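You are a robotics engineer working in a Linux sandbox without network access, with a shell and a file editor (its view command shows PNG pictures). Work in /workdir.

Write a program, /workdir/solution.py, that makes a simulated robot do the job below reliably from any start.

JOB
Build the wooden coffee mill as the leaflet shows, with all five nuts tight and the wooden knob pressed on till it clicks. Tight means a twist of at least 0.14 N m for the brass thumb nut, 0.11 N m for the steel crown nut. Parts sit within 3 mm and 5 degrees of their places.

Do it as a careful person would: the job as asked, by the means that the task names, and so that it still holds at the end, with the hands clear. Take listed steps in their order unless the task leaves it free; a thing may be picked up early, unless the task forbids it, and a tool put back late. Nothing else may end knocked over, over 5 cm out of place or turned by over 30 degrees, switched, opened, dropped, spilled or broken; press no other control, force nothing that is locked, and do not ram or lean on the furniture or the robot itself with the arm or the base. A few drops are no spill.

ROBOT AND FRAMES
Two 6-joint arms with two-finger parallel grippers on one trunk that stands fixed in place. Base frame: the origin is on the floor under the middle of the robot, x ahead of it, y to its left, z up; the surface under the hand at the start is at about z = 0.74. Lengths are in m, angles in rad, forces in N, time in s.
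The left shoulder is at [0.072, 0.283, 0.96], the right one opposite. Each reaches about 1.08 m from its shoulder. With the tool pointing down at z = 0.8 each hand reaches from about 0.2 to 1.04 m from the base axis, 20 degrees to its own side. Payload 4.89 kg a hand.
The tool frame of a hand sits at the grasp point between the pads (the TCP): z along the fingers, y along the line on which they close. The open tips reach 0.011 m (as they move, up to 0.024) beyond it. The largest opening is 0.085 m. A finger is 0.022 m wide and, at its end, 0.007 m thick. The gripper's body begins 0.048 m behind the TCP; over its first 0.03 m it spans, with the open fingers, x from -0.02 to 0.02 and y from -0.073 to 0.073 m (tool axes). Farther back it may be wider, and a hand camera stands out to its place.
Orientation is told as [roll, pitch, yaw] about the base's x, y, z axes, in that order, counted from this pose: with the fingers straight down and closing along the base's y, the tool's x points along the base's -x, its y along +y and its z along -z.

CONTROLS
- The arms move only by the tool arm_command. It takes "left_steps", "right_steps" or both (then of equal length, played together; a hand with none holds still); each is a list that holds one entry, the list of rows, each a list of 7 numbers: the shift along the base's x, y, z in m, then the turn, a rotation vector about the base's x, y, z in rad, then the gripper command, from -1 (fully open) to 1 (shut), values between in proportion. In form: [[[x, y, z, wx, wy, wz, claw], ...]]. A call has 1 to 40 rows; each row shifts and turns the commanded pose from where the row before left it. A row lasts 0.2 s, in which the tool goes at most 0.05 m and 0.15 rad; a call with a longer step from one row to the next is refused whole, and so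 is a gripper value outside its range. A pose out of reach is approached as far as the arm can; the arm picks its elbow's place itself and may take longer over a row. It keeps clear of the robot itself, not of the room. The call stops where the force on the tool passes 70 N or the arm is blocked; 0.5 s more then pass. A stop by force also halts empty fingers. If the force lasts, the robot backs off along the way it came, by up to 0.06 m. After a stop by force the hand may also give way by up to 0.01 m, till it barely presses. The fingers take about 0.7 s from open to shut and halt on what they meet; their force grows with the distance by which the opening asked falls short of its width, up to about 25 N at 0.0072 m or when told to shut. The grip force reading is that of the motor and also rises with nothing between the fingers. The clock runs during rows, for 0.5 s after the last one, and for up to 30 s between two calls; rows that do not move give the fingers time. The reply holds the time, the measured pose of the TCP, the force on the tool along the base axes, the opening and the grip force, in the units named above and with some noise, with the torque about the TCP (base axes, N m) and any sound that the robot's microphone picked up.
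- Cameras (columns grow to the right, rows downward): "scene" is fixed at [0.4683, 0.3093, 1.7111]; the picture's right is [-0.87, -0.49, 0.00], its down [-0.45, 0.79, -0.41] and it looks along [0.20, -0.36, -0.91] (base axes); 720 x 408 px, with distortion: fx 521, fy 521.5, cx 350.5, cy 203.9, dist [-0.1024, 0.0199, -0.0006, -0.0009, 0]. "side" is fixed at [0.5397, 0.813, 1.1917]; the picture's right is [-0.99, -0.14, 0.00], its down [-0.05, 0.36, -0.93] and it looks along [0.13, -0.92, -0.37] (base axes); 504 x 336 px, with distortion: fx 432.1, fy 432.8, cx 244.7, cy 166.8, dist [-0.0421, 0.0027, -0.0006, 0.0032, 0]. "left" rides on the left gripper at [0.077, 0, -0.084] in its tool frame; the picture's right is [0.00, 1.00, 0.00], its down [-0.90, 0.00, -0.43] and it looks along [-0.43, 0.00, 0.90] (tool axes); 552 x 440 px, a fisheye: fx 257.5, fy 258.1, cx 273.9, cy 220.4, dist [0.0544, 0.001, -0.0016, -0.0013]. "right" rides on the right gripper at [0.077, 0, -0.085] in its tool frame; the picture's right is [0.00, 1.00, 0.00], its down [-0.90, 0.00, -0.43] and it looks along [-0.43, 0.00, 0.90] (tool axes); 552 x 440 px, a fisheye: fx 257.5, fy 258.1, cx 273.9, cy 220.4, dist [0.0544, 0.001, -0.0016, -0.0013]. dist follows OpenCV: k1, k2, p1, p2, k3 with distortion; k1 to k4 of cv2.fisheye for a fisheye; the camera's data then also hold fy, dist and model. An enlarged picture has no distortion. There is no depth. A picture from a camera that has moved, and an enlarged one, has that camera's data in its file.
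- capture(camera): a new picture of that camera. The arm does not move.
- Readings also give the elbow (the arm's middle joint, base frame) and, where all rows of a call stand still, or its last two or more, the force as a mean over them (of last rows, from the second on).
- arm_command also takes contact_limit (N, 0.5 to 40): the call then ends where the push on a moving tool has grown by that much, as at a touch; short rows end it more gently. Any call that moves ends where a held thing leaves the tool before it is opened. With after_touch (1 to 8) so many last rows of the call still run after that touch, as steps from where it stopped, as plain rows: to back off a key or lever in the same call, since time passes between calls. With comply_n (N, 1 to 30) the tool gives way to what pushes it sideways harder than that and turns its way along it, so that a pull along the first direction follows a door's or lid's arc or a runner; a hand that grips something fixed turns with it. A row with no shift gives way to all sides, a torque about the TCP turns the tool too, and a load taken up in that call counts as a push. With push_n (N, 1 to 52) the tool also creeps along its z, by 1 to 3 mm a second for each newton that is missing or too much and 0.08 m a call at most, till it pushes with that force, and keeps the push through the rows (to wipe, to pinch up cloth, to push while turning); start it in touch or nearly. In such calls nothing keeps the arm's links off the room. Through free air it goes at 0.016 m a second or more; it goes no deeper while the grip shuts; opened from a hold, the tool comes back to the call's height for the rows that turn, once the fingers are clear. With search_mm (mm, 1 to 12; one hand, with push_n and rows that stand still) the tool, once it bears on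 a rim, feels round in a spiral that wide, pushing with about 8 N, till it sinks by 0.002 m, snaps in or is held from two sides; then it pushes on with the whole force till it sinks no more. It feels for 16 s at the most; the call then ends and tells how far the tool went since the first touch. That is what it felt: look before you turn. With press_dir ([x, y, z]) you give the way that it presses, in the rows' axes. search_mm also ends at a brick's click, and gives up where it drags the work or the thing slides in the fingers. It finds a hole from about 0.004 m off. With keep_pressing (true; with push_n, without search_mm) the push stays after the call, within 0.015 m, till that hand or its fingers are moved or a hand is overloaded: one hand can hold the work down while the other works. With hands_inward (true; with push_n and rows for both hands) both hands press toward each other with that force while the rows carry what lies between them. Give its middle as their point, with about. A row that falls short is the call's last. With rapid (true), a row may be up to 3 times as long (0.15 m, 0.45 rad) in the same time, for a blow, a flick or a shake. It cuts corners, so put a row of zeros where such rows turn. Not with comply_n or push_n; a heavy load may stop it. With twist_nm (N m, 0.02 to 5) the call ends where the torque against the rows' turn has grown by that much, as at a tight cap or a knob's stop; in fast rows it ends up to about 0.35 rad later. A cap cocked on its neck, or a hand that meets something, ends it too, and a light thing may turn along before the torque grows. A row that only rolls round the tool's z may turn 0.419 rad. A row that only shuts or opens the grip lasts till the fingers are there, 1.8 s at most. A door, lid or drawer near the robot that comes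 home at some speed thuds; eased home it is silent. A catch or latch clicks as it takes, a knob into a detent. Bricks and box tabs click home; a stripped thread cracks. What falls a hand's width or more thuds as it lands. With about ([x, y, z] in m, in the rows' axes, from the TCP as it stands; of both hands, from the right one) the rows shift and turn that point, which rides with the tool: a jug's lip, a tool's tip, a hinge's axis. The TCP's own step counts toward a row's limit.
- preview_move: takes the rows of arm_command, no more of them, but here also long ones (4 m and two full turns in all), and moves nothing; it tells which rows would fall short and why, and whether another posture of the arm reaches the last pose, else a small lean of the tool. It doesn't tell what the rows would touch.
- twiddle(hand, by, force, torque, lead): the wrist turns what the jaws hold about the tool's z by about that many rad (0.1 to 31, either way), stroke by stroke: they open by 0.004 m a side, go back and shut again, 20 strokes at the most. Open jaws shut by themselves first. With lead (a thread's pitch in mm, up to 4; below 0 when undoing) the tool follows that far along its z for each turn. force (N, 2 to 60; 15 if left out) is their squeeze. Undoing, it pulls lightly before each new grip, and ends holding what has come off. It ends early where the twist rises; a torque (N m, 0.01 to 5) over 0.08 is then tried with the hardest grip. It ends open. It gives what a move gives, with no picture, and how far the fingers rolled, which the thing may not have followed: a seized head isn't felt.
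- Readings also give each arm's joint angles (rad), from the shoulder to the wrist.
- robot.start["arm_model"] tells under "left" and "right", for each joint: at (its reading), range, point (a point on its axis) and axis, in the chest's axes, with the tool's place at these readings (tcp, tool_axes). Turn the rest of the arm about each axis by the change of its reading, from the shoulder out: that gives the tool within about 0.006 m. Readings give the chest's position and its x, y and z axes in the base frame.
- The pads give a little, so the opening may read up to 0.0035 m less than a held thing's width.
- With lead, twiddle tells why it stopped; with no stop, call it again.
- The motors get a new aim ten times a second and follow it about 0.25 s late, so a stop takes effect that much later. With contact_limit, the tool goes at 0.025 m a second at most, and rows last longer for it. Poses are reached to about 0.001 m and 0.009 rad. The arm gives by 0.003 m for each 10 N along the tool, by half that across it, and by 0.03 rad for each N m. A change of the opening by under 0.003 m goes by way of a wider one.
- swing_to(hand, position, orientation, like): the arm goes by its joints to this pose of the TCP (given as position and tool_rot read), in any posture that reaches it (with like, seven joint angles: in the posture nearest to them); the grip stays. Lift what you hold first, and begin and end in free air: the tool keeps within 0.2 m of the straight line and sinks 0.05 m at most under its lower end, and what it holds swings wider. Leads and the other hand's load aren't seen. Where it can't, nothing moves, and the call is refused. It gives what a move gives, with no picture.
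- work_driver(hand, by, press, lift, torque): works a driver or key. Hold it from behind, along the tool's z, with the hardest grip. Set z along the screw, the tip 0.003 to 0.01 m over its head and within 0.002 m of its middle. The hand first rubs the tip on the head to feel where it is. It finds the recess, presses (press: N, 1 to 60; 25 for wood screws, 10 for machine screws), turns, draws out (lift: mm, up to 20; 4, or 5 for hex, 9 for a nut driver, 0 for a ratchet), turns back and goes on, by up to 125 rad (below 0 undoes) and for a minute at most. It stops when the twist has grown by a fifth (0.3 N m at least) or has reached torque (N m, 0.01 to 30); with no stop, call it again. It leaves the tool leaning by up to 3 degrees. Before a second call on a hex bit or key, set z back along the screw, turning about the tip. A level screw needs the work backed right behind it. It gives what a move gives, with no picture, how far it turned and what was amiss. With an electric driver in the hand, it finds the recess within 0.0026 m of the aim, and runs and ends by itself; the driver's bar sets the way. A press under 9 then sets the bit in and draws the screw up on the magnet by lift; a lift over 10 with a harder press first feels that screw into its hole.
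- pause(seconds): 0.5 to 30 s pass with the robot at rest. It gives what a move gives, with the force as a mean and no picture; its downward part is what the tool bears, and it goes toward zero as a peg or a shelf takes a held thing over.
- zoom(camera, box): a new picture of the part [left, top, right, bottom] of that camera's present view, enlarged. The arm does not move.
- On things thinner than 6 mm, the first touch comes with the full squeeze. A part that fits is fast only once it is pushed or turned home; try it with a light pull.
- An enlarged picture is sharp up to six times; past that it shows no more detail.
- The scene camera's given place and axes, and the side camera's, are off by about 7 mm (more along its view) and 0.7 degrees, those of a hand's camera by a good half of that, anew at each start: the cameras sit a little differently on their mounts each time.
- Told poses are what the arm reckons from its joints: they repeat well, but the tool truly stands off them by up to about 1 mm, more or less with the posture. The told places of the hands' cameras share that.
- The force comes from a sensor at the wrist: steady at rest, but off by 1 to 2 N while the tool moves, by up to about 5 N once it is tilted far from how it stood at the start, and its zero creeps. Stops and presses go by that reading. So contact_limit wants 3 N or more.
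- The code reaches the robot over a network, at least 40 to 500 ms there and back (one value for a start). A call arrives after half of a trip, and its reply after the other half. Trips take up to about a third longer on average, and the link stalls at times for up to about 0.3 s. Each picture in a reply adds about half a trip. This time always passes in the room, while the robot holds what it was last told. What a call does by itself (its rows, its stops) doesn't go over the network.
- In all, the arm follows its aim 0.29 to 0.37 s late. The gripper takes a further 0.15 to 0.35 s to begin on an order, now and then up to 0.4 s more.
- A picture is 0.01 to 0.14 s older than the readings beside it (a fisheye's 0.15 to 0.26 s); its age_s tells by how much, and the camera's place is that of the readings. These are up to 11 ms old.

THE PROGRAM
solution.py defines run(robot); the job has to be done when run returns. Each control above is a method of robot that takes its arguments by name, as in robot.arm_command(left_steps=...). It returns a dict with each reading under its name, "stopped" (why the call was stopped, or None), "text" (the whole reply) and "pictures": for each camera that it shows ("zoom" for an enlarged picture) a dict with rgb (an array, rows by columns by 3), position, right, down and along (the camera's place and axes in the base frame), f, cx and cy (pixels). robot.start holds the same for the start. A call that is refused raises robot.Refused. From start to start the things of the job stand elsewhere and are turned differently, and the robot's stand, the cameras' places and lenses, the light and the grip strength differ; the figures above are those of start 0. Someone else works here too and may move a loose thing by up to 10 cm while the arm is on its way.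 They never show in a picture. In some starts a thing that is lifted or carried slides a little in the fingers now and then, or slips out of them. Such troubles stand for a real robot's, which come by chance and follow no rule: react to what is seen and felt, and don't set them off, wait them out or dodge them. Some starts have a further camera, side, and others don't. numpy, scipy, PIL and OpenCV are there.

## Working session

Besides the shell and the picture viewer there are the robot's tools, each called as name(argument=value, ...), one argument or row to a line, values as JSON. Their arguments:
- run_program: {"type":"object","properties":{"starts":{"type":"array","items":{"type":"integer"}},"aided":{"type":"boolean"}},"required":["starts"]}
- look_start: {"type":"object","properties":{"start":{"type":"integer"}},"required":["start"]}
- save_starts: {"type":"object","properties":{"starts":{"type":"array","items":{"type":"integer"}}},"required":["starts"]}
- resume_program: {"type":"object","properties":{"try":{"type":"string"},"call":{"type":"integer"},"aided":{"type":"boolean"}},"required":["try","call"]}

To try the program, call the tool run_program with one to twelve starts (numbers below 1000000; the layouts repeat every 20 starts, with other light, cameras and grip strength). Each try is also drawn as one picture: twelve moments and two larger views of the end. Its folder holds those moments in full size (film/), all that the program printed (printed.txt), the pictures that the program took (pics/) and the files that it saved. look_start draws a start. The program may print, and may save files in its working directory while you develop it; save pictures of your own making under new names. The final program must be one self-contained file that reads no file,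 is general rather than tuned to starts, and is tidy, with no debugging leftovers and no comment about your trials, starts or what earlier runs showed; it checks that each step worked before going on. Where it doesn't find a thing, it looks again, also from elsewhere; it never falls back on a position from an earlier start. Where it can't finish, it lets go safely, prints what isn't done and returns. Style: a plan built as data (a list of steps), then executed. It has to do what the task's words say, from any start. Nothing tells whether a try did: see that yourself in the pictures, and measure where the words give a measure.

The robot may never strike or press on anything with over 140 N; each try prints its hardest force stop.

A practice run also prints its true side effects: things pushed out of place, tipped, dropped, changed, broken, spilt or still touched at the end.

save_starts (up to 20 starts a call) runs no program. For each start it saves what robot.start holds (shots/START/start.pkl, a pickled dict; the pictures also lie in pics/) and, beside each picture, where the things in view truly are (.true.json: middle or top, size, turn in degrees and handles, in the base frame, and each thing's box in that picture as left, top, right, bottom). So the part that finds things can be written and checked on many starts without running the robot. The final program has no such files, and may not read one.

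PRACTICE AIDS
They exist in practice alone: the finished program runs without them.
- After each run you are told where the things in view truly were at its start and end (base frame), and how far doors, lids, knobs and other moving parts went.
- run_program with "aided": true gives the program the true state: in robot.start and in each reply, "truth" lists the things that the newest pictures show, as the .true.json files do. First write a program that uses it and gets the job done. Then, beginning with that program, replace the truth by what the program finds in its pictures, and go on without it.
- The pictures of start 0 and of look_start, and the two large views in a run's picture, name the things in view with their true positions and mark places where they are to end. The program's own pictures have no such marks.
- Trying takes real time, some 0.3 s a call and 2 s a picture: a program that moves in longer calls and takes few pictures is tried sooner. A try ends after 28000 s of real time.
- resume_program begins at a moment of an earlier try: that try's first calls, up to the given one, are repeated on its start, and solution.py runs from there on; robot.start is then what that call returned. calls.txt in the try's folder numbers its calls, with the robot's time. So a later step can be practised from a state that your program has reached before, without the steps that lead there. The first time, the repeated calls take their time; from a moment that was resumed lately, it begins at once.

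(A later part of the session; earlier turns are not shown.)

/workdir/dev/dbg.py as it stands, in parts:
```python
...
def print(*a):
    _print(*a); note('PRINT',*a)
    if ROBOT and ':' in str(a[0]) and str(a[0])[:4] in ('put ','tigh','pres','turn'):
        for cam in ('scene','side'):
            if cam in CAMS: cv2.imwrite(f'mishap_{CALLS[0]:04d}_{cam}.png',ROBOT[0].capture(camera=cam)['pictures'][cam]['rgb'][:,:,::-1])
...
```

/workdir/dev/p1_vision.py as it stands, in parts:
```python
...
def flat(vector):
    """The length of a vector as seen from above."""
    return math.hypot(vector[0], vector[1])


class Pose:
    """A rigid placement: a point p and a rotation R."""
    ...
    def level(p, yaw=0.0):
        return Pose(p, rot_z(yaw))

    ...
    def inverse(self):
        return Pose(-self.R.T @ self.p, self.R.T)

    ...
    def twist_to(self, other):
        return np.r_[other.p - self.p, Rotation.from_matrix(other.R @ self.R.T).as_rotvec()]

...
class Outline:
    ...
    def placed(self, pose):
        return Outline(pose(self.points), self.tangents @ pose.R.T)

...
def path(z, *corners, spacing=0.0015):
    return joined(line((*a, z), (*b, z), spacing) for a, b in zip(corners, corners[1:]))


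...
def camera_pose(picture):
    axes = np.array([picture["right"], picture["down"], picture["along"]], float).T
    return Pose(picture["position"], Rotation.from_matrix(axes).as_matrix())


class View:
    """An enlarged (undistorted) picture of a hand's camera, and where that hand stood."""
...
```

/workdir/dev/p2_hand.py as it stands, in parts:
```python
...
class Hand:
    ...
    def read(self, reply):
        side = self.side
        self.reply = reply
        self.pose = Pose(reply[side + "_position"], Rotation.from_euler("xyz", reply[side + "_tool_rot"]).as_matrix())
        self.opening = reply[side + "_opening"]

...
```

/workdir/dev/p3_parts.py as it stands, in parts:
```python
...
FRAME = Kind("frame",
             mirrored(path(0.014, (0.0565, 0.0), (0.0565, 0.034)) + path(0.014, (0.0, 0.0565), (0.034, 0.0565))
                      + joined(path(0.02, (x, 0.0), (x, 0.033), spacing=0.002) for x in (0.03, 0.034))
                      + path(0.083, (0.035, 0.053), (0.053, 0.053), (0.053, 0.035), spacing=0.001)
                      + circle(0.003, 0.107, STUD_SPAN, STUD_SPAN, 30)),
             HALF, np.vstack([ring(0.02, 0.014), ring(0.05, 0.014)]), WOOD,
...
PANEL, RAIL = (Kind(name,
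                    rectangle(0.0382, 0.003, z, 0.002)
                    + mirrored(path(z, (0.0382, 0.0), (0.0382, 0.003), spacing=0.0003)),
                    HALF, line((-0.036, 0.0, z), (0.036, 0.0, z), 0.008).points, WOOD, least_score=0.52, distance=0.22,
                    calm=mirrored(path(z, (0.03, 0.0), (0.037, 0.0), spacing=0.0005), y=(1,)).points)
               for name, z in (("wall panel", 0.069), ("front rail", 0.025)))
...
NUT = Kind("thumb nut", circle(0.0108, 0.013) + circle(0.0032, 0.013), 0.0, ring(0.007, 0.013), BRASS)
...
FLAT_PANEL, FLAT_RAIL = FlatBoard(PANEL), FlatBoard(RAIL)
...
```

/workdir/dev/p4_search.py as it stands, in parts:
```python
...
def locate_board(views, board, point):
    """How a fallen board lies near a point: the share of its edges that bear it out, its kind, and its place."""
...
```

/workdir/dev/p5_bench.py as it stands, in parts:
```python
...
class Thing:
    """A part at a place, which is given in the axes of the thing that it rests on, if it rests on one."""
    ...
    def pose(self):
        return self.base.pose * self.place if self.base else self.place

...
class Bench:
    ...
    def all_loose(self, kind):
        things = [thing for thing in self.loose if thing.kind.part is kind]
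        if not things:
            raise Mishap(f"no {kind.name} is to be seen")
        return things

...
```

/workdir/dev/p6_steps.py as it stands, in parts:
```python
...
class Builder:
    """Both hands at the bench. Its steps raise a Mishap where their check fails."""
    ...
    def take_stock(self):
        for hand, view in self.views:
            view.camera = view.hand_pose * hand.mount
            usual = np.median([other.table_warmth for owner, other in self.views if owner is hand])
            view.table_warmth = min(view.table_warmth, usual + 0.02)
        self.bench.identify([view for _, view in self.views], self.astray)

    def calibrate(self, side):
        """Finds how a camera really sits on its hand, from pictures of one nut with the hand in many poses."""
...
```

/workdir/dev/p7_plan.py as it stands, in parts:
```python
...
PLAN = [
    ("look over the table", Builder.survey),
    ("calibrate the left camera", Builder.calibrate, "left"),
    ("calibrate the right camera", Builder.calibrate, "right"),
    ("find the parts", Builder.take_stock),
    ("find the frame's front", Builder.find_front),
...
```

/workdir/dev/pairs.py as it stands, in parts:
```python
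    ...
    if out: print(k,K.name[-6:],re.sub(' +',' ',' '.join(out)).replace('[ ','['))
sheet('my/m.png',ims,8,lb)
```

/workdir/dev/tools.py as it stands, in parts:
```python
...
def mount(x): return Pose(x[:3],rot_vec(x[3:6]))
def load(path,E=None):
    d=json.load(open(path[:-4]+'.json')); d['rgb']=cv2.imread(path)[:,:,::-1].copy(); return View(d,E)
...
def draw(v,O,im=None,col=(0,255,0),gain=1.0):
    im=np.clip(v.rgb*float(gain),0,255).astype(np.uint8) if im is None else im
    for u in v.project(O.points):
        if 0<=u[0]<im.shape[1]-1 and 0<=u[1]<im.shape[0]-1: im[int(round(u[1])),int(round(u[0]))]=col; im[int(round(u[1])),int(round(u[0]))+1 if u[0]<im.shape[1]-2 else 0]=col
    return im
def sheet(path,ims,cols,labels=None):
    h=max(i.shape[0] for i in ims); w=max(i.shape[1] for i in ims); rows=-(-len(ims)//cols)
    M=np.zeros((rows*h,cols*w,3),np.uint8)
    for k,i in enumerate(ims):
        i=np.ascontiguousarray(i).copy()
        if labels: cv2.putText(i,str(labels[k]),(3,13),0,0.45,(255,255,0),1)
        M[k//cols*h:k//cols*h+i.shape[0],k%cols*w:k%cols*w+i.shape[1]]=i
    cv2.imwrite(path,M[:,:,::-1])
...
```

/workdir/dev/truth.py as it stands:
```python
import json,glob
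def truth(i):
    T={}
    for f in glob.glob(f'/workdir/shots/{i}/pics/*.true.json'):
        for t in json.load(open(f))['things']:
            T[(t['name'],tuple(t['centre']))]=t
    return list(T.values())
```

View /workdir/runs/045_start26/film.png

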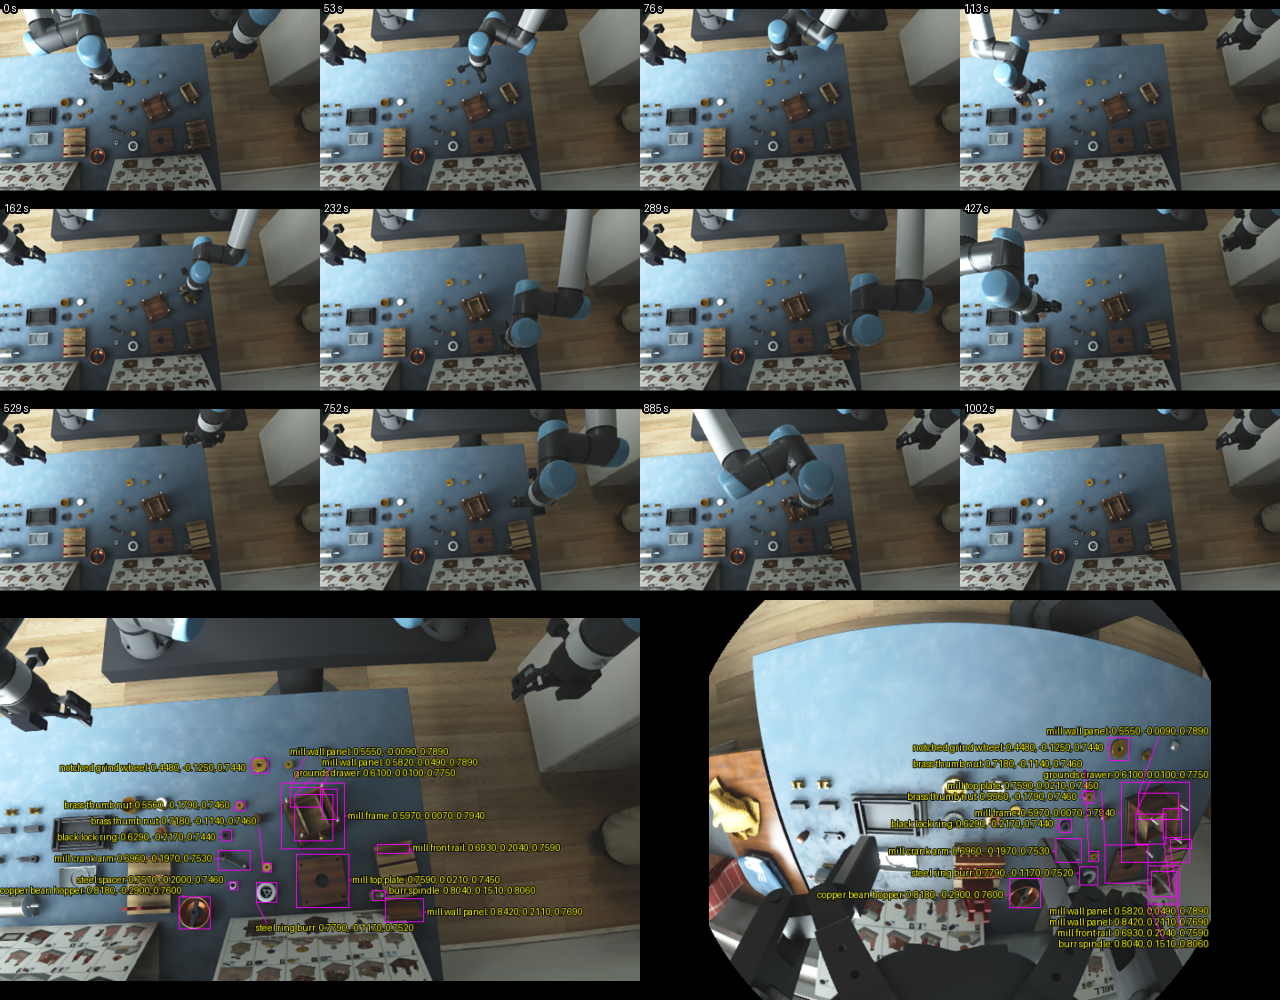

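```bash
cd /workdir; awk '{printf "%s", substr($4,1,1)} NR%100==0{print " " NR}' runs/045_start26/calls.txt; echo; python3 - <<'E'
import glob,json,numpy as np
for f in sorted(glob.glob('/workdir/runs/045_start26/pics/*_zoom.json'),key=lambda s:int(s.split('/')[-1].split('_')[0])):
    n=int(f.split('/')[-1].split('_')[0]); d=json.load(open(f))
    if n>120 and d['position'][2]<1.12: print(n,np.round(d['position'],3),np.round(d['along'],2),end=' | ')
E
```

```text
aazazazaazazazazazazaazazazazazazazazazaazazazazazazazazazaazazazazaaaaazaazzaaaaaazazaaaaazaazzaaaa 100
aaazazaaaaazaazzaaaaaaazazaaaaazaaaaaaazazazaazazazazazazaazazazazazazazazazazazazaaaazazazaazazazaz 200
azazaazazazazazazazazazazazazazppaaaaaaaaaazazazaazazazazazazaazazazazazazazazazazazazppaaaaaaaaaaza 300
zazaazazazazazazaazazazazazazazazazazazazazppaaaaaaaaazazazaazazazazazazaazazazazazazazazazazazazppa 400
aaaaaaaaaazazazaazazazazazazaazazazazazazazazazazazazppaaaaaaa
129 [0.737 0.206 0.994] [ 0.05 -0.43 -0.9 ] | 131 [0.756 0.208 1.026] [ 0.05 -0.43 -0.9 ] | 138 [0.75  0.287 0.906] [ 0.06 -0.43 -0.9 ] | 142 [0.579 0.046 1.025] [ 0.15 -0.41 -0.9 ] | 143 [0.579 0.046 1.025] [ 0.15 -0.41 -0.9 ] | 152 [0.739 0.206 0.994] [ 0.05 -0.43 -0.9 ] | 154 [0.792 0.212 1.026] [ 0.05 -0.43 -0.9 ] | 161 [0.787 0.292 0.906] [ 0.05 -0.43 -0.9 ] | 192 [0.744 0.204 0.994] [ 0.43 -0.   -0.9 ] | 194 [0.764 0.208 1.016] [ 0.43 -0.   -0.9 ] | 196 [0.835 0.222 1.017] [ 0.22  0.37 -0.9 ] | 198 [0.745 0.245 1.029] [ 0.22  0.37 -0.9 ] | 200 [0.748 0.175 1.03 ] [ 0.22  0.37 -0.9 ] | 203 [0.764 0.294 1.018] [ 0.22  0.37 -0.9 ] | 205 [0.694 0.297 1.018] [ 0.22  0.37 -0.9 ] | 207 [0.832 0.178 1.006] [ 0.    0.43 -0.9 ] | 209 [0.834 0.246 1.005] [ 0.22  0.37 -0.9 ] | 211 [0.805 0.295 1.017] [ 0.22  0.37 -0.9 ] | 214 [0.735 0.297 1.018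] [ 0.22  0.36 -0.9 ] | 216 [0.766 0.224 0.892] [-0.05  0.43 -0.9 ] | 244 [0.745 0.203 0.995] [ 0.43 -0.   -0.9 ] | 246 [0.764 0.207 1.017] [ 0.43 -0.   -0.9 ] | 248 [0.835 0.22  1.017] [ 0.22  0.37 -0.9 ] | 250 [0.745 0.26  1.03 ] [ 0.22  0.37 -0.9 ] | 252 [0.749 0.189 1.03 ] [ 0.22  0.37 -0.9 ] | 254 [0.724 0.236 0.964] [ 0.22  0.37 -0.9 ] | 257 [0.734 0.166 0.964] [ 0.22  0.37 -0.9 ] | 259 [0.843 0.178 0.976] [-0.    0.43 -0.9 ] | 261 [0.856 0.245 0.976] [ 0.21  0.37 -0.9 ] | 263 [0.856 0.218 1.018] [ 0.22  0.37 -0.9 ] | 265 [0.926 0.22  1.032] [-0.    0.43 -0.9 ] | 268 [0.767 0.223 0.931] [ 0.16  0.4  -0.9 ] | 270 [0.761 0.217 0.935] [ 0.34  0.26 -0.9 ] | 305 [0.745 0.204 0.995] [ 0.43  0.   -0.9 ] | 307 [0.765 0.207 1.016] [ 0.43  0.   -0.9 ] | 309 [0.836 0.22  1.017] [ 0.21  0.37 -0.9 ] | 311 [0.741 0.24  1.029] [ 0.21  0.37 -0.9 ] | 313 [0.752 0.171 1.029] [ 0.21  0.37 -0.9 ] | 315 [0.731 0.295 1.018] [ 0.21  0.37 -0.9 ] | 317 [0.661 0.297 1.017] [ 0.21  0.37 -0.9 ] | 319 [0.688 0.276 1.029] [ 0.21  0.37 -0.9 ] | 321 [0.758 0.275 1.029] [ 0.21  0.37 -0.9 ] | 324 [0.924 0.299 1.018] [-0.01  0.43 -0.9 ] | 326 [0.855 0.299 1.018] [ 0.21  0.37 -0.9 ] | 328 [0.743 0.215 0.934] [ 0.34  0.26 -0.9 ] | 363 [0.747 0.202 0.995] [ 0.43  0.   -0.9 ] | 365 [0.765 0.206 1.016] [ 0.43  0.   -0.9 ] | 367 [0.837 0.22  1.016] [ 0.21  0.37 -0.9 ] | 369 [0.726 0.235 0.963] [ 0.21  0.37 -0.9 ] | 371 [0.735 0.165 0.963] [ 0.21  0.37 -0.9 ] | 373 [0.74  0.193 1.018] [ 0.21  0.37 -0.9 ] | 375 [0.735 0.263 1.017] [ 0.21  0.37 -0.9 ] | 377 [0.78  0.289 1.03 ] [ 0.21  0.37 -0.9 ] | 379 [0.71  0.287 1.029] [ 0.21  0.37 -0.9 ] | 382 [0.696 0.255 1.011] [ 0.21  0.37 -0.9 ] | 384 [0.704 0.186 1.011] [ 0.21  0.37 -0.9 ] | 386 [0.766 0.225 0.892] [-0.06  0.42 -0.9 ] | 388 [0.761 0.222 0.892] [-0.06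  0.42 -0.9 ] | 422 [0.747 0.21  0.995] [ 0.43 -0.   -0.9 ] | 424 [0.764 0.212 1.016] [ 0.37 -0.22 -0.9 ] | 426 [0.829 0.222 1.016] [-0.   -0.43 -0.9 ] | 428 [0.717 0.251 0.964] [-0.   -0.43 -0.9 ] | 430 [0.725 0.181 0.964] [-0.   -0.43 -0.9 ] | 432 [0.884 0.293 1.047] [-0.22 -0.37 -0.9 ] | 434 [0.817 0.291 1.047] [-0.   -0.43 -0.9 ] | 436 [0.685 0.318 1.047] [-0.   -0.43 -0.9 ] | 438 [0.615 0.317 1.047] [-0.   -0.43 -0.9 ] | 440 [0.784 0.318 1.046] [-0.   -0.43 -0.9 ] | 442 [0.714 0.317 1.047] [-0.   -0.43 -0.9 ] | 444 [0.75  0.224 0.936] [-0.17 -0.4  -0.9 ] | 480 [0.747 0.21  0.995] [ 0.43  0.   -0.9 ] | 482 [0.767 0.212 1.017] [ 0.43  0.   -0.9 ] | 484 [0.838 0.225 1.017] [ 0.21  0.37 -0.9 ] | 487 [0.734 0.191 0.976] [ 0.21  0.37 -0.9 ] | 489 [0.724 0.26  0.976] [ 0.21  0.37 -0.91] | 491 [0.727 0.254 1.012] [ 0.21  0.37 -0.9 ] | 493 [0.796 0.267 1.012] [ 0.21  0.37 -0.91] | 495 [0.842 0.18  0.964] [-0.21  0.37 -0.9 ] | 497 [0.853 0.246 0.964] [ 0.22  0.37 -0.9 ] | 499 [0.871 0.077 0.977] [-0.21  0.38 -0.9 ] | 501 [0.868 0.146 0.974] [-0.37  0.22 -0.9 ] | 503 [0.762 0.229 0.904] [-0.05  0.43 -0.9 ] | 
```

```bash
cd /workdir && python3 - <<'E'
import cv2,numpy as np
ims=[]
for n in (154,161,196,207,209,216,248,261,263,328,367,484,495,497,501):
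    i=cv2.imread(f'runs/045_start26/pics/{n}_zoom.png'); s=min(300/i.shape[0],300/i.shape[1]); i=cv2.resize(i,None,fx=s,fy=s,interpolation=cv2.INTER_AREA)
    i=np.clip(i*1.5,0,255).astype(np.uint8)
    i=np.pad(i,((0,300-i.shape[0]),(0,300-i.shape[1]),(0,0))); cv2.putText(i,str(n),(3,14),0,0.5,(0,255,255),1); ims.append(i)
cv2.imwrite('my/m.png',np.vstack([np.hstack(ims[k:k+5]) for k in (0,5,10)]))
E
sed -n '/^def locate_board/,$p' dev/p4_search.py; sed -n '/^def search/,/^def locate_board/p' dev/p4_search.py
```

```text
def locate_board(views, board, point):
    """How a fallen board lies near a point: the share of its edges that bear it out, its kind, and its place."""
    quarters = [np.linspace(quarter, quarter + 1, 27) * QUARTER for quarter in range(4)]
    starts = [(score, pose * look.middle, look.edges)
              for look in board.slopes for z in (TABLE, RACK_TOP) for yaws in quarters
              for score, pose in search(views[:1], look, around(point, 0.03), z, 0.002, yaws)]
    fits = [fit_outline(views, edges, pose, (0.01, 0.01, 0.02, 0.3, 0.3, 0.1), np.geomspace(0.005, 0.0005, 8))
            for _, pose, edges in sorted(starts, key=FIRST)[-16:]]
    pose, support = max(fits, key=lambda fit: fit[1] - 30 * max(0.0, TABLE - 0.003 - fit[0](board.foot)[:, 2].min()))
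    place = Pose.level((pose.p[0], pose.p[1], TABLE), math.atan2(-pose.R[0, 1], pose.R[1, 1]))
    lies_flat = pose(board.foot)[:, 2].max() < TABLE + 0.006
    return support, board if lies_flat else TiltedBoard(board, place.inverse() * pose), place


def track(view, outline):
    """How an outline, given in the hand's axes like the view, has slid along the fingers and tipped between them."""
    shifts = np.outer(np.arange(-0.014, 0.005, 0.0003), UP)
    n = view.edge_places(outline)[1]
    telling = np.abs(n[:, 1]) + 0.1
    wanted = np.c_[n[:, 0] ** 2 - n[:, 1] ** 2, 2 * n[:, 0] * n[:, 1]] * (telling / telling.sum())[:, None]
    field = doubled_angles(*view.gradients(2.0))
    agreement = (sample(field, view.project(outline.points + shifts[:, None])) * wanted).sum((1, 2))
    scores = agreement - 12 * np.abs(shifts[:, 2])
    fits = [fit_outline([view], outline, start, (0.0003, 0.0005, 0.003, 0.0, 0.04, 0.0), (0.0009, 0.0006, 0.0004))
            for start in (Pose(), Pose(shifts[scores.argmax()]))]
    return max(fits, key=lambda fit: fit[1] - 15 * abs(fit[0].p[2]))


LABEL_STRIP = np.dstack([*np.meshgrid(np.linspace(-0.028, 0.028, 141), np.linspace(-0.066, -0.056, 26)),
                         np.full((26, 141), 0.002)])


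def label_contrast(view, strip):
    """How much the middle of a strip along the frame's edge stands out in white."""
    whiteness = sample(view.logarithm.min(2), view.project(strip))
    rise = (whiteness - np.median(whiteness, axis=1, keepdims=True)).max(0)
    return rise[50:91].mean() - np.r_[rise[:35], rise[-35:]].mean()


def padded(points, margin):
    """Points around the given ones, that much farther out on each side."""
    return np.vstack([np.reshape(points, (-1, 3)) + (a * margin, b * margin, 0.0)
                      for a in (-1, 0, 1) for b in (-1, 0, 1)])
def search(views, kind, area, z, step, yaws=None, count=1):
    """Scores and upright poses, best first, at which a kind agrees with the views within area (x0, x1, y0, y1)."""
    if yaws is None:
        yaws = np.arange(0.0, kind.period, 1.5 * step / kind.radius) if kind.period else [0.0]
    half = math.ceil((1.08 * kind.radius + 0.005) / step) + 1
    size = [round((area[k + 1] - area[k]) / step) + 1 for k in (0, 2)]
    shape = tuple(fft.next_fast_len(length + 2 * half) for length in size)
    corner = np.array([area[0], area[2]]) - half * step
    layers = []
    for height in set(kind.outline.points[:, 2]):
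        edges = kind.outline.only(kind.outline.points[:, 2] == height)
        wanted = -(edges.tangents[:, 0] + 1j * edges.tangents[:, 1]) ** 2 / len(kind.outline)
        layers.append((level_maps(views, corner, shape, step, z + height)[0], edges.points, wanted, 2))
    if kind.calm is not None:
        unrest = level_maps(views, corner, shape, step, z + kind.calm[0, 2])[2]
        layers.append((unrest, kind.calm, -0.5 / len(kind.calm), 0))
    if kind.tints:
        tint = level_maps(views, corner, shape, step, z + kind.skin[0, 2])[1]
        (low, high), around = kind.tints, kind.surroundings()
        fitting = np.interp(tint, (low - 0.1, low + 0.1, high, high + 0.2), (0, 1, 1, 0))
        layers.append((fitting, kind.skin, 0.3 / len(kind.skin), 0))
        if z < TABLE + 0.001:
            layers.append((np.interp(tint, (0.1, 0.3), (0, 1)), around, -0.3 / len(around), 0))
    layers = [(fft.fft2(image.astype(np.complex64)), *rest) for image, *rest in layers]
    best, best_yaw = np.full(size, -1.0, np.float32), np.zeros(size)
    for yaw in yaws:
        product = 0.0
        for spectrum, points, weights, order in layers:
            kernel = np.zeros((2 * half + 1, 2 * half + 1), np.complex64)
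            cells = np.rint(points @ rot_z(yaw)[:2].T / step).astype(int) + half
            np.add.at(kernel, tuple(cells.T), weights * np.exp(1j * order * yaw))
            product += spectrum * fft.fft(fft.fft(kernel, shape[0], 0), shape[1], 1).conj()
        score = fft.ifft2(product).real[:size[0], :size[1]]
        best_yaw[score > best] = yaw
        best = np.maximum(best, score)
    found = []
    for _ in range(count):
        i, j = np.unravel_index(best.argmax(), best.shape)
        found.append((float(best[i, j]), Pose.level((area[0] + i * step, area[2] + j * step, z), best_yaw[i, j])))
        cv2.circle(best, (int(j), int(i)), max(half // 2, round(0.015 / step)), -1.0, -1)
    return found


def locate(view, kind, guess, reach, turn=0.0):
    """The score and the exact pose of a kind in a view, within reach (m) and turn (rad) of a guess."""
    step = float(np.clip(min(kind.radius / 25, reach / 6), 0.00015, 0.001))
    turns = math.ceil(turn / min(0.05, 1.5 * step / kind.radius)) if kind.period else 0
    yaws = guess.yaw + np.linspace(-turn, turn, 2 * turns + 1) * (turns > 0)
    z = guess.p[2]
    score, pose = search([view], kind, around(guess.p, reach), z, step, yaws)[0]
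    freedom = (0.003, 0.003, 0.003, 0.0, 0.0, 0.05 if turns else 0.0)
    pose = fit_outline([view], kind.fine, pose, freedom, np.geomspace(1.4 * step + 0.0001, 0.2 * step + 0.0002, 4))[0]
    ray = pose(kind.fine.points.mean(0)) - view.camera.p
    return score, pose.shifted(*(ray * (z - pose.p[2]) / ray[2]))


def around(point, reach):
    return point[0] - reach, point[0] + reach, point[1] - reach, point[1] + reach


def locate_board(views, board, point):
```

View /workdir/my/m.png

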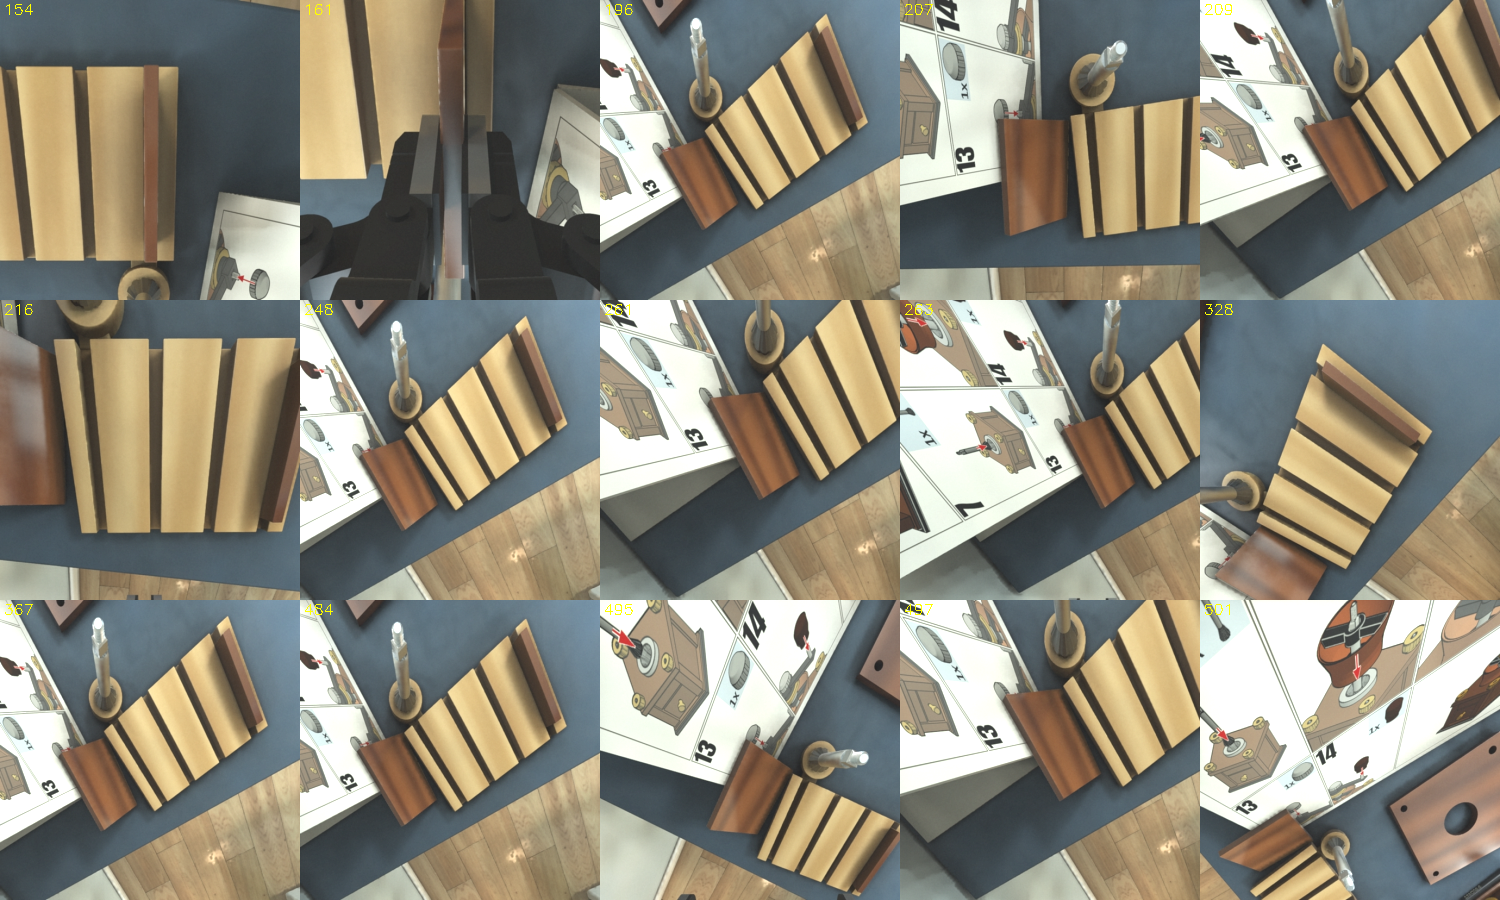

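save_starts(
  starts=[26],
)

```text
shots/26: start.pkl, pics/000_scene.true.json, pics/000_right.true.json, pics/000_left.true.json, pics/000_side.true.json
```

```bash
cd /workdir && python3 - <<'E'
import glob,json,numpy as np
L=[]
for f in sorted(glob.glob('/workdir/runs/045_start26/pics/*_zoom.json'),key=lambda s:int(s.split('/')[-1].split('_')[0])):
    n=int(f.split('/')[-1].split('_')[0]); d=json.load(open(f)); L.append((n,d['position']))
print([n for n,p in L if n<125]); print([n for n,p in L if n>160 and p[2]>1.12])
E
sed -n '/^def fit_outline/,/^def /p;/^def camera_pose/,/^def /p' dev/p*.py; sed -n '/def nearest_edges/,/^def /p' dev/p1_vision.py; sed -n 126,147p runs/045_start26/calls.txt | tr '\n' ';'; grep -n "board " runs/03[345]*/log.txt | cut -c1-200 | head -20
```

```text
[3, 6, 8, 12, 15, 17, 20, 22, 24, 29, 31, 34, 36, 39, 41, 44, 46, 49, 54, 56, 59, 61, 64, 66, 69, 71, 74, 78, 81, 83, 86, 93, 96, 97, 106, 109, 115, 119, 120]
[170, 172, 174, 178, 180, 182, 184, 186, 188, 222, 224, 226, 229, 231, 233, 235, 238, 240, 284, 286, 288, 291, 293, 295, 297, 299, 301, 341, 344, 346, 349, 351, 353, 355, 357, 359, 400, 403, 405, 408, 410, 412, 414, 416, 418, 459, 461, 463, 466, 469, 471, 473, 475, 477]
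def camera_pose(picture):
    axes = np.array([picture["right"], picture["down"], picture["along"]], float).T
    return Pose(picture["position"], Rotation.from_matrix(axes).as_matrix())


class View:
    """An enlarged (undistorted) picture of a hand's camera, and where that hand stood."""

    def __init__(self, picture, hand_pose, mount):
        self.rgb = np.ascontiguousarray(picture["rgb"], np.uint8)
        self.f, self.centre = float(picture["f"]), np.array([picture["cx"], picture["cy"]], float)
        self.hand_pose, self.camera = hand_pose, hand_pose * mount
        self.logarithm = np.log(self.rgb.astype(np.float32) + 25.0)
        smooth = cv2.GaussianBlur(self.rgb.astype(np.float32), (0, 0), 1.5)
        self.warmth = np.log(smooth + 10.0) @ np.float32([1.0, -0.3, -0.7])
        self.table_warmth = np.percentile(self.warmth[::4, ::4], 15)
        self._gradients = {}

    def project(self, points):
        local = (np.asarray(points, float) - self.camera.p) @ self.camera.R
        return local[..., :2] / np.maximum(local[..., 2:], 1e-3) * self.f + self.centre

    def scale(self, point):
        """Pixels per metre at a point."""
        return self.f / max(0.02, (point - self.camera.p) @ self.camera.R[:, 2])

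    def inside(self, uv, margin=3):
        rows, columns = self.rgb.shape[:2]
        return ((uv[..., 0] > margin) & (uv[..., 0] < columns - 1 - margin)
                & (uv[..., 1] > margin) & (uv[..., 1] < rows - 1 - margin))

    def tint(self):
        """For each pixel, how much warmer its colour is than the table, which is the coldest thing around."""
        return self.warmth - self.table_warmth

    def gradients(self, blur):
        """Slopes of the logarithmic colours along columns and rows, scaled to the height of a step."""
        if blur not in self._gradients:
            image = cv2.GaussianBlur(self.logarithm, (0, 0), blur)
            gain = 2.5 * math.hypot(blur, 1.0) / 8
            self._gradients[blur] = [cv2.Sobel(image, cv2.CV_32F, *order) * gain for order in ((1, 0), (0, 1))]
        return self._gradients[blur]

    def edge_places(self, outline):
        """Pixel places and unit normals of an outline that is given in the base frame."""
        uv = self.project(outline.points)
        along = self.project(outline.points + 1e-4 * outline.tangents) - uv
        along /= np.linalg.norm(along, axis=-1, keepdims=True) + 1e-12
        return uv, np.stack([along[..., 1], -along[..., 0]], -1)

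    def nearest_edges(self, outline, reach):
        """For each sample: the pixel of the best edge within reach (m), the normal, and a weight."""
        uv, n = self.edge_places(outline)
        half = max(2.5, reach * self.scale(outline.points.mean(0)))
        steps = np.linspace(-half, half, 25)
        places = uv[:, None] + steps[None, :, None] * n[:, None]
        gx, gy = (sample(g, places) for g in self.gradients(float(np.clip(round(half / 5), 1.0, 3.0))))
        nx, ny = n[:, None, :1], n[:, None, 1:]
        across = np.linalg.norm(gx * nx + gy * ny, axis=2)
        strength = np.maximum(across - 0.7 * np.linalg.norm(gx * ny - gy * nx, axis=2), 0)
        middle = across[:, 1:-1]
        is_peak = (middle >= across[:, :-2]) & (middle > across[:, 2:])
        merit = np.sqrt(strength[:, 1:-1]) * is_peak * np.exp(-0.8 * (steps[1:-1] / half) ** 2)
        k = merit.argmax(1) + 1
        rows = np.arange(len(k))
        before, peak, after = across[rows, k - 1], across[rows, k], across[rows, k + 1]
        vertex = np.clip(0.5 * (before - after) / (before - 2 * peak + after - 1e-9), -1, 1)
        offset = steps[k] + (steps[1] - steps[0]) * vertex
        weight = strength[rows, k] ** 2 / (strength[rows, k] ** 2 + FAINT_EDGE ** 2)
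        return uv + offset[:, None] * n, n, weight * (merit.max(1) > 0) * self.inside(uv, half)


def fit_outline(views, outline, pose, freedom, reaches=(0.0012, 0.0007, 0.0004, 0.0004)):
def fit_outline(views, outline, pose, freedom, reaches=(0.0012, 0.0007, 0.0004, 0.0004)):
    """Draws an outline onto the edges of the views. freedom: the usual error of x, y, z and the three turns."""
    freedom = np.asarray(freedom, float)
    free = np.flatnonzero(freedom)
    moved = np.zeros(6)
    for reach in reaches:
        found = [(view, *view.nearest_edges(outline.placed(pose), reach)) for view in views]

        def misses(trial):
            return np.concatenate([((view.project(trial(outline.points)) - uv) * n).sum(1) / view.scale(pose.p)
                                   for view, uv, n, _ in found])

        weights = np.concatenate([entry[3] for entry in found])
        for _ in range(4):
            miss = misses(pose)
            slopes = np.array([(misses(pose.nudged(np.eye(6)[k] * 1e-5)) - miss) / 1e-5 for k in free]).T
            w = weights / (1 + (miss / (0.35 * reach)) ** 2) / (0.0006 ** 2)
            prior = 1 / freedom[free] ** 2
            step = np.zeros(6)
            step[free] = -np.linalg.solve(slopes.T @ (slopes * w[:, None]) + np.diag(prior),
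                                          slopes.T @ (w * miss) + prior * moved[free])
            pose, moved = pose.nudged(step), moved + step
    support = float(np.mean(weights * (np.abs(misses(pose)) < 0.00035)))
    return pose, support


# ---------------------------------------------------------------- the hands

STILL = np.zeros(6)
WIDEST = 0.085
LONGEST_STRETCH = 0.811
WIDEST_ROLL = 2.95
WRIST = (0.0, 0.0, 0.242)
JOINT_SHELL = np.vstack([ring(0.065, -0.02), ring(0.04, -0.06, 8)])


def fisheye_pixels(lens, local):
    def nearest_edges(self, outline, reach):
        """For each sample: the pixel of the best edge within reach (m), the normal, and a weight."""
        uv, n = self.edge_places(outline)
        half = max(2.5, reach * self.scale(outline.points.mean(0)))
        steps = np.linspace(-half, half, 25)
        places = uv[:, None] + steps[None, :, None] * n[:, None]
        gx, gy = (sample(g, places) for g in self.gradients(float(np.clip(round(half / 5), 1.0, 3.0))))
        nx, ny = n[:, None, :1], n[:, None, 1:]
        across = np.linalg.norm(gx * nx + gy * ny, axis=2)
        strength = np.maximum(across - 0.7 * np.linalg.norm(gx * ny - gy * nx, axis=2), 0)
        middle = across[:, 1:-1]
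        is_peak = (middle >= across[:, :-2]) & (middle > across[:, 2:])
        merit = np.sqrt(strength[:, 1:-1]) * is_peak * np.exp(-0.8 * (steps[1:-1] / half) ** 2)
        k = merit.argmax(1) + 1
        rows = np.arange(len(k))
        before, peak, after = across[rows, k - 1], across[rows, k], across[rows, k + 1]
        vertex = np.clip(0.5 * (before - after) / (before - 2 * peak + after - 1e-9), -1, 1)
        offset = steps[k] + (steps[1] - steps[0]) * vertex
        weight = strength[rows, k] ** 2 / (strength[rows, k] ** 2 + FAINT_EDGE ** 2)
        return uv + offset[:, None] * n, n, weight * (merit.max(1) > 0) * self.inside(uv, half)


def fit_outline(views, outline, pose, freedom, reaches=(0.0012, 0.0007, 0.0004, 0.0004)):
126 270.0 s zoom;127 271.5 s arm_command;128 274.1 s arm_command;129 275.7 s arm_command;130 277.8 s arm_command;131 279.4 s arm_command;132 279.5 s zoom;133 281.4 s arm_command;134 283.9 s arm_command;135 285.3 s arm_command;136 286.7 s arm_command;137 288.5 s arm_command;138 292.7 s arm_command;139 295.8 s arm_command;140 295.8 s zoom;141 298.3 s arm_command;142 298.4 s zoom;143 300.6 s arm_command;144 300.7 s zoom;145 304.4 s arm_command;146 307.6 s arm_command;147 307.7 s zoom;runs/034_start24/log.txt:103:   board wall panel base True v127 likeness 1.53 from [0.734 0.164 0.746] -90 to [0.7337 0.1629 0.746 ] -90 Kind z 0.000 n [0. 0. 1.] 5s
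runs/034_start24/log.txt:244:   board wall panel base True v189 likeness 0.83 from [0.769 0.164 0.746] -90 to [0.7573 0.1622 0.746 ] -90 Kind z 0.000 n [0. 0. 1.] 4s
runs/034_start24/log.txt:249:   board wall panel* base False v193 likeness 1.23 from [0.77  0.146 0.756] -177 to [0.7678 0.1452 0.74  ] -178 TiltedBoard z 0.019 n [0.02 0.04 1.  ] 10s
runs/034_start24/log.txt:254:   board wall panel* base False v197 likeness 1.20 from [0.765 0.176 0.756] 179 to [0.7675 0.1458 0.74  ] -178 TiltedBoard z 0.020 n [0.02 0.04 1.  ] 12s
runs/034_start24/log.txt:259:   board wall panel* base False v201 likeness 0.97 from [0.762 0.011 0.756] -80 to [ 0.7654 -0.0148  0.74  ] -170 TiltedBoard z 0.005 n [0.05 0.   1.  ] 13s
runs/034_start24/log.txt:264:   board wall panel* base False v205 likeness 1.06 from [0.747 0.211 0.756] 92 to [0.768  0.1764 0.74  ] 90 TiltedBoard z 0.004 n [ 0.04 -0.11  0.99] 12s
runs/034_start24/log.txt:441:   board wall panel base True v290 likeness 1.01 from [0.771 0.162 0.746] -90 to [0.7712 0.1616 0.746 ] -90 Kind z 0.000 n [0. 0. 1.] 5s
runs/034_start24/log.txt:448:   board wall panel* base False v295 likeness 1.75 from [ 0.55 -0.2   0.74] 0 to [ 0.5508 -0.2002  0.74  ] -0 FlatBoard z 0.000 n [0. 0. 1.] 11s
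runs/035_start24/log.txt:157:   board wall panel base True v153 likeness 0.92 from [0.77  0.164 0.746] -90 to [0.7846 0.1627 0.746 ] -90 Kind z 0.000 n [0. 0. 1.] 4s
runs/035_start24/log.txt:162:   board wall panel* base False v157 likeness 1.61 from [0.737 0.141 0.756] -173 to [0.7249 0.1423 0.74  ] 3 TiltedBoard z 0.026 n [ 0.28 -0.03  0.96] 11s
runs/035_start24/log.txt:364:   board wall panel base True v252 likeness 1.05 from [0.807 0.161 0.746] -90 to [0.7931 0.1615 0.746 ] -90 Kind z 0.000 n [0. 0. 1.] 8s
runs/035_start24/log.txt:369:   board wall panel* base False v256 likeness 1.29 from [0.704 0.041 0.74 ] 74 to [0.7041 0.0427 0.74  ] 73 TiltedBoard z 0.006 n [-0.01  0.14  0.99] 16s
runs/035_start24/log.txt:374:   board wall panel base False v260 likeness 0.67 from [0.7   0.066 0.74 ] 168 to [0.703  0.0785 0.74  ] 163 Kind z 0.000 n [0. 0. 1.] 8s
runs/035_start24/log.txt:381:   board wall panel* base False v265 likeness 0.84 from [ 0.808 -0.043  0.756] 98 to [ 0.8156 -0.0427  0.74  ] 9 TiltedBoard z 0.011 n [0.19 0.06 0.98] 15s
runs/035_start24/log.txt:388:   board wall panel* base False v270 likeness 1.10 from [0.751 0.172 0.756] 178 to [0.736  0.1716 0.74  ] 180 TiltedBoard z 0.010 n [0.31 0.01 0.95] 14s
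runs/035_start24/log.txt:505:   board wall panel base True v324 likeness 1.05 from [0.806 0.161 0.746] -90 to [0.7923 0.1611 0.746 ] -90 Kind z 0.000 n [0. 0. 1.] 5s
runs/035_start24/log.txt:510:   board wall panel* base False v328 likeness 1.61 from [0.625 0.093 0.74 ] 148 to [0.6241 0.0922 0.74  ] -32 FlatBoard z 0.000 n [0. 0. 1.] 12s
```

```bash
cd /workdir && cat > /tmp/r45.py <<'E'
exec(open('/workdir/dev/tools.py').read())
import time
class Rob:
    start=pickle.load(open('/workdir/shots/26/start.pkl','rb'))
B=Builder(Rob); H=dict(left=B.hands[0],right=B.hands[1])
def pv(n,side,run='045_start26'):
    d=json.load(open(f'/workdir/runs/{run}/pics/{n:03d}_zoom.json')); d['rgb']=cv2.imread(f'/workdir/runs/{run}/pics/{n:03d}_zoom.png')[:,:,::-1].copy()
    h=H[side]; return View(d,camera_pose(d)*h.told_mount.inverse(),h.mount)
def surveyed(ns): B.views=[(H[s],pv(n,s)) for n,s in zip(ns,['left']*3+['right']*6)]
def calib(side,ns):
    hand=H[side]; mill=B.bench.mill.pose.p
    nut=min(B.bench.all_loose(NUT),key=lambda nut: flat(nut.pose.p-hand.base)+3*max(0.0,0.15-flat(nut.pose.p-mill)))
    it=iter(ns); hand.look=lambda *a: pv(next(it),side); B.hover=lambda *a: None; B.engage=lambda *a: None
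    B.calibrate(side); print(side,hand.told_mount.twist_to(hand.mount)*1000); del hand.look, B.hover, B.engage
if os.path.exists('/tmp/m45.pkl'):
    ms,fp,fx,(mp,my)=pickle.load(open('/tmp/m45.pkl','rb'))
    for s in H: H[s].mount=Pose(*ms[s])
    B.bench.first_places=fp; B.bench.fixtures=fx; B.bench.mill=Thing(FRAME,Pose.level(mp,my))
else:
    surveyed([3,6,8,12,15,17,20,22,24]); B.take_stock()
    calib('left',[29,31,34,36,39,41,44,46,49]); calib('right',[54,56,59,61,64,66,69,71,74]); B.take_stock()
    print([(t.kind.name,t.pose.p.round(3)) for t in B.bench.things])
    B.bench.mill.place=Pose.level(B.bench.mill.pose.p,math.radians(110))
    pickle.dump(({s:(H[s].mount.p,H[s].mount.R) for s in H},B.bench.first_places,B.bench.fixtures,(B.bench.mill.pose.p,math.radians(110))),open('/tmp/m45.pkl','wb'))
for st in PLAN[5:8]: B.bench.mounted.append(Thing(st[2].kind,st[2].seat,B.bench.mill))
B.astray=PANEL; B.trail=np.array([(0.796,0.215,0.746),(0.79,0.215,0.88)]); B.wanted=PLAN[8][2]
E
cat > /tmp/r1.py <<'E'
exec(open('/tmp/r45.py').read())
def show(s,k,p): print(f'   {s:.2f} {type(k).__name__}',p.p.round(3),round(math.degrees(p.yaw)),'mid',(p*k.middle).p.round(3),(p*k.middle).R[:,2].round(2))
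ims=[]
for a,b in ((198,200),(203,205),(207,209),(211,214),(250,252),(254,257),(259,261),(495,497)):
    vs=[pv(a,'left'),pv(b,'left')]; pt=(vs[0].camera.p+vs[1].camera.p)/2
    t0=time.time(); s,k,p=locate_board(vs,FLAT_PANEL,pt); print(a,b,pt.round(3),f'{time.time()-t0:.0f}s',end=''); show(s/0.55,k,p)
    im=draw(vs[0],k.fine.placed(p),gain=1.4); ims.append(cv2.resize(im,None,fx=330/max(im.shape),fy=330/max(im.shape),interpolation=cv2.INTER_AREA))
sheet('/workdir/my/m.png',ims,4)
E
python3 /tmp/r1.py
```

```text
left [-3.2316  3.7006  7.9159  5.0171 -2.2318 -0.2999]
right [ 1.0965 -0.2001  3.3313 -1.4013  3.2127  8.9801]
[('frame', array([0.598, 0.007, 0.74 ])), ('rack', array([0.743, 0.208, 0.74 ])), ('top plate', array([0.76 , 0.022, 0.74 ])), ('drawer', array([0.538, 0.186, 0.74 ])), ('hopper', array([ 0.817, -0.292,  0.74 ])), ('ring burr', array([ 0.779, -0.117,  0.74 ])), ('crank', array([ 0.682, -0.224,  0.74 ])), ('grind wheel', array([ 0.448, -0.124,  0.74 ])), ('thumb nut', array([ 0.589, -0.341,  0.74 ])), ('thumb nut', array([ 0.454, -0.046,  0.74 ])), ('thumb nut', array([ 0.718, -0.114,  0.74 ])), ('thumb nut', array([ 0.556, -0.178,  0.74 ])), ('spacer', array([ 0.757, -0.201,  0.74 ])), ('lock ring', array([ 0.63 , -0.218,  0.74 ])), ('crown nut', array([0.423, 0.044, 0.74 ])), ('knob', array([ 0.596, -0.133,  0.74 ])), ('front rail', array([0.69 , 0.201, 0.746])), ('wall panel', array([0.726, 0.206, 0.746])), ('wall panel', array([0.761, 0.21 , 0.746])), ('wall panel', array([0.797, 0.215, 0.746])), ('spindle', array([0.802, 0.147, 0.751]))]
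198 200 [0.742 0.209 1.038] 5s   1.21 TiltedBoard [0.755 0.219 0.74 ] 7 mid [0.755 0.219 0.761] [-0.02 -0.    1.  ]
203 205 [0.724 0.295 1.026] 5s   0.69 TiltedBoard [0.697 0.325 0.74 ] 90 mid [0.697 0.325 0.768] [0.08 0.51 0.86]
207 209 [0.829 0.21  1.014] 5s   1.47 TiltedBoard [0.844 0.21  0.74 ] 179 mid [0.844 0.21  0.767] [-0.78  0.02  0.63]
211 214 [0.765 0.295 1.026] 4s   0.86 TiltedBoard [0.762 0.328 0.74 ] 90 mid [0.762 0.328 0.784] [0.   0.37 0.93]
250 252 [0.742 0.223 1.038] 4s   1.06 TiltedBoard [0.737 0.218 0.74 ] 7 mid [0.737 0.218 0.782] [0.92 0.12 0.38]
254 257 [0.724 0.2   0.972] 5s   1.25 TiltedBoard [0.755 0.219 0.74 ] 7 mid [0.755 0.219 0.758] [-0.02 -0.    1.  ]
259 261 [0.845 0.209 0.984] 6s   0.95 TiltedBoard [0.847 0.21  0.74 ] 179 mid [0.847 0.21  0.772] [-0.78  0.02  0.63]
495 497 [0.844 0.21  0.972] 5s   0.86 TiltedBoard [0.834 0.21  0.74 ] 180 mid [0.834 0.21  0.772] [-0.49  0.02  0.87]
```

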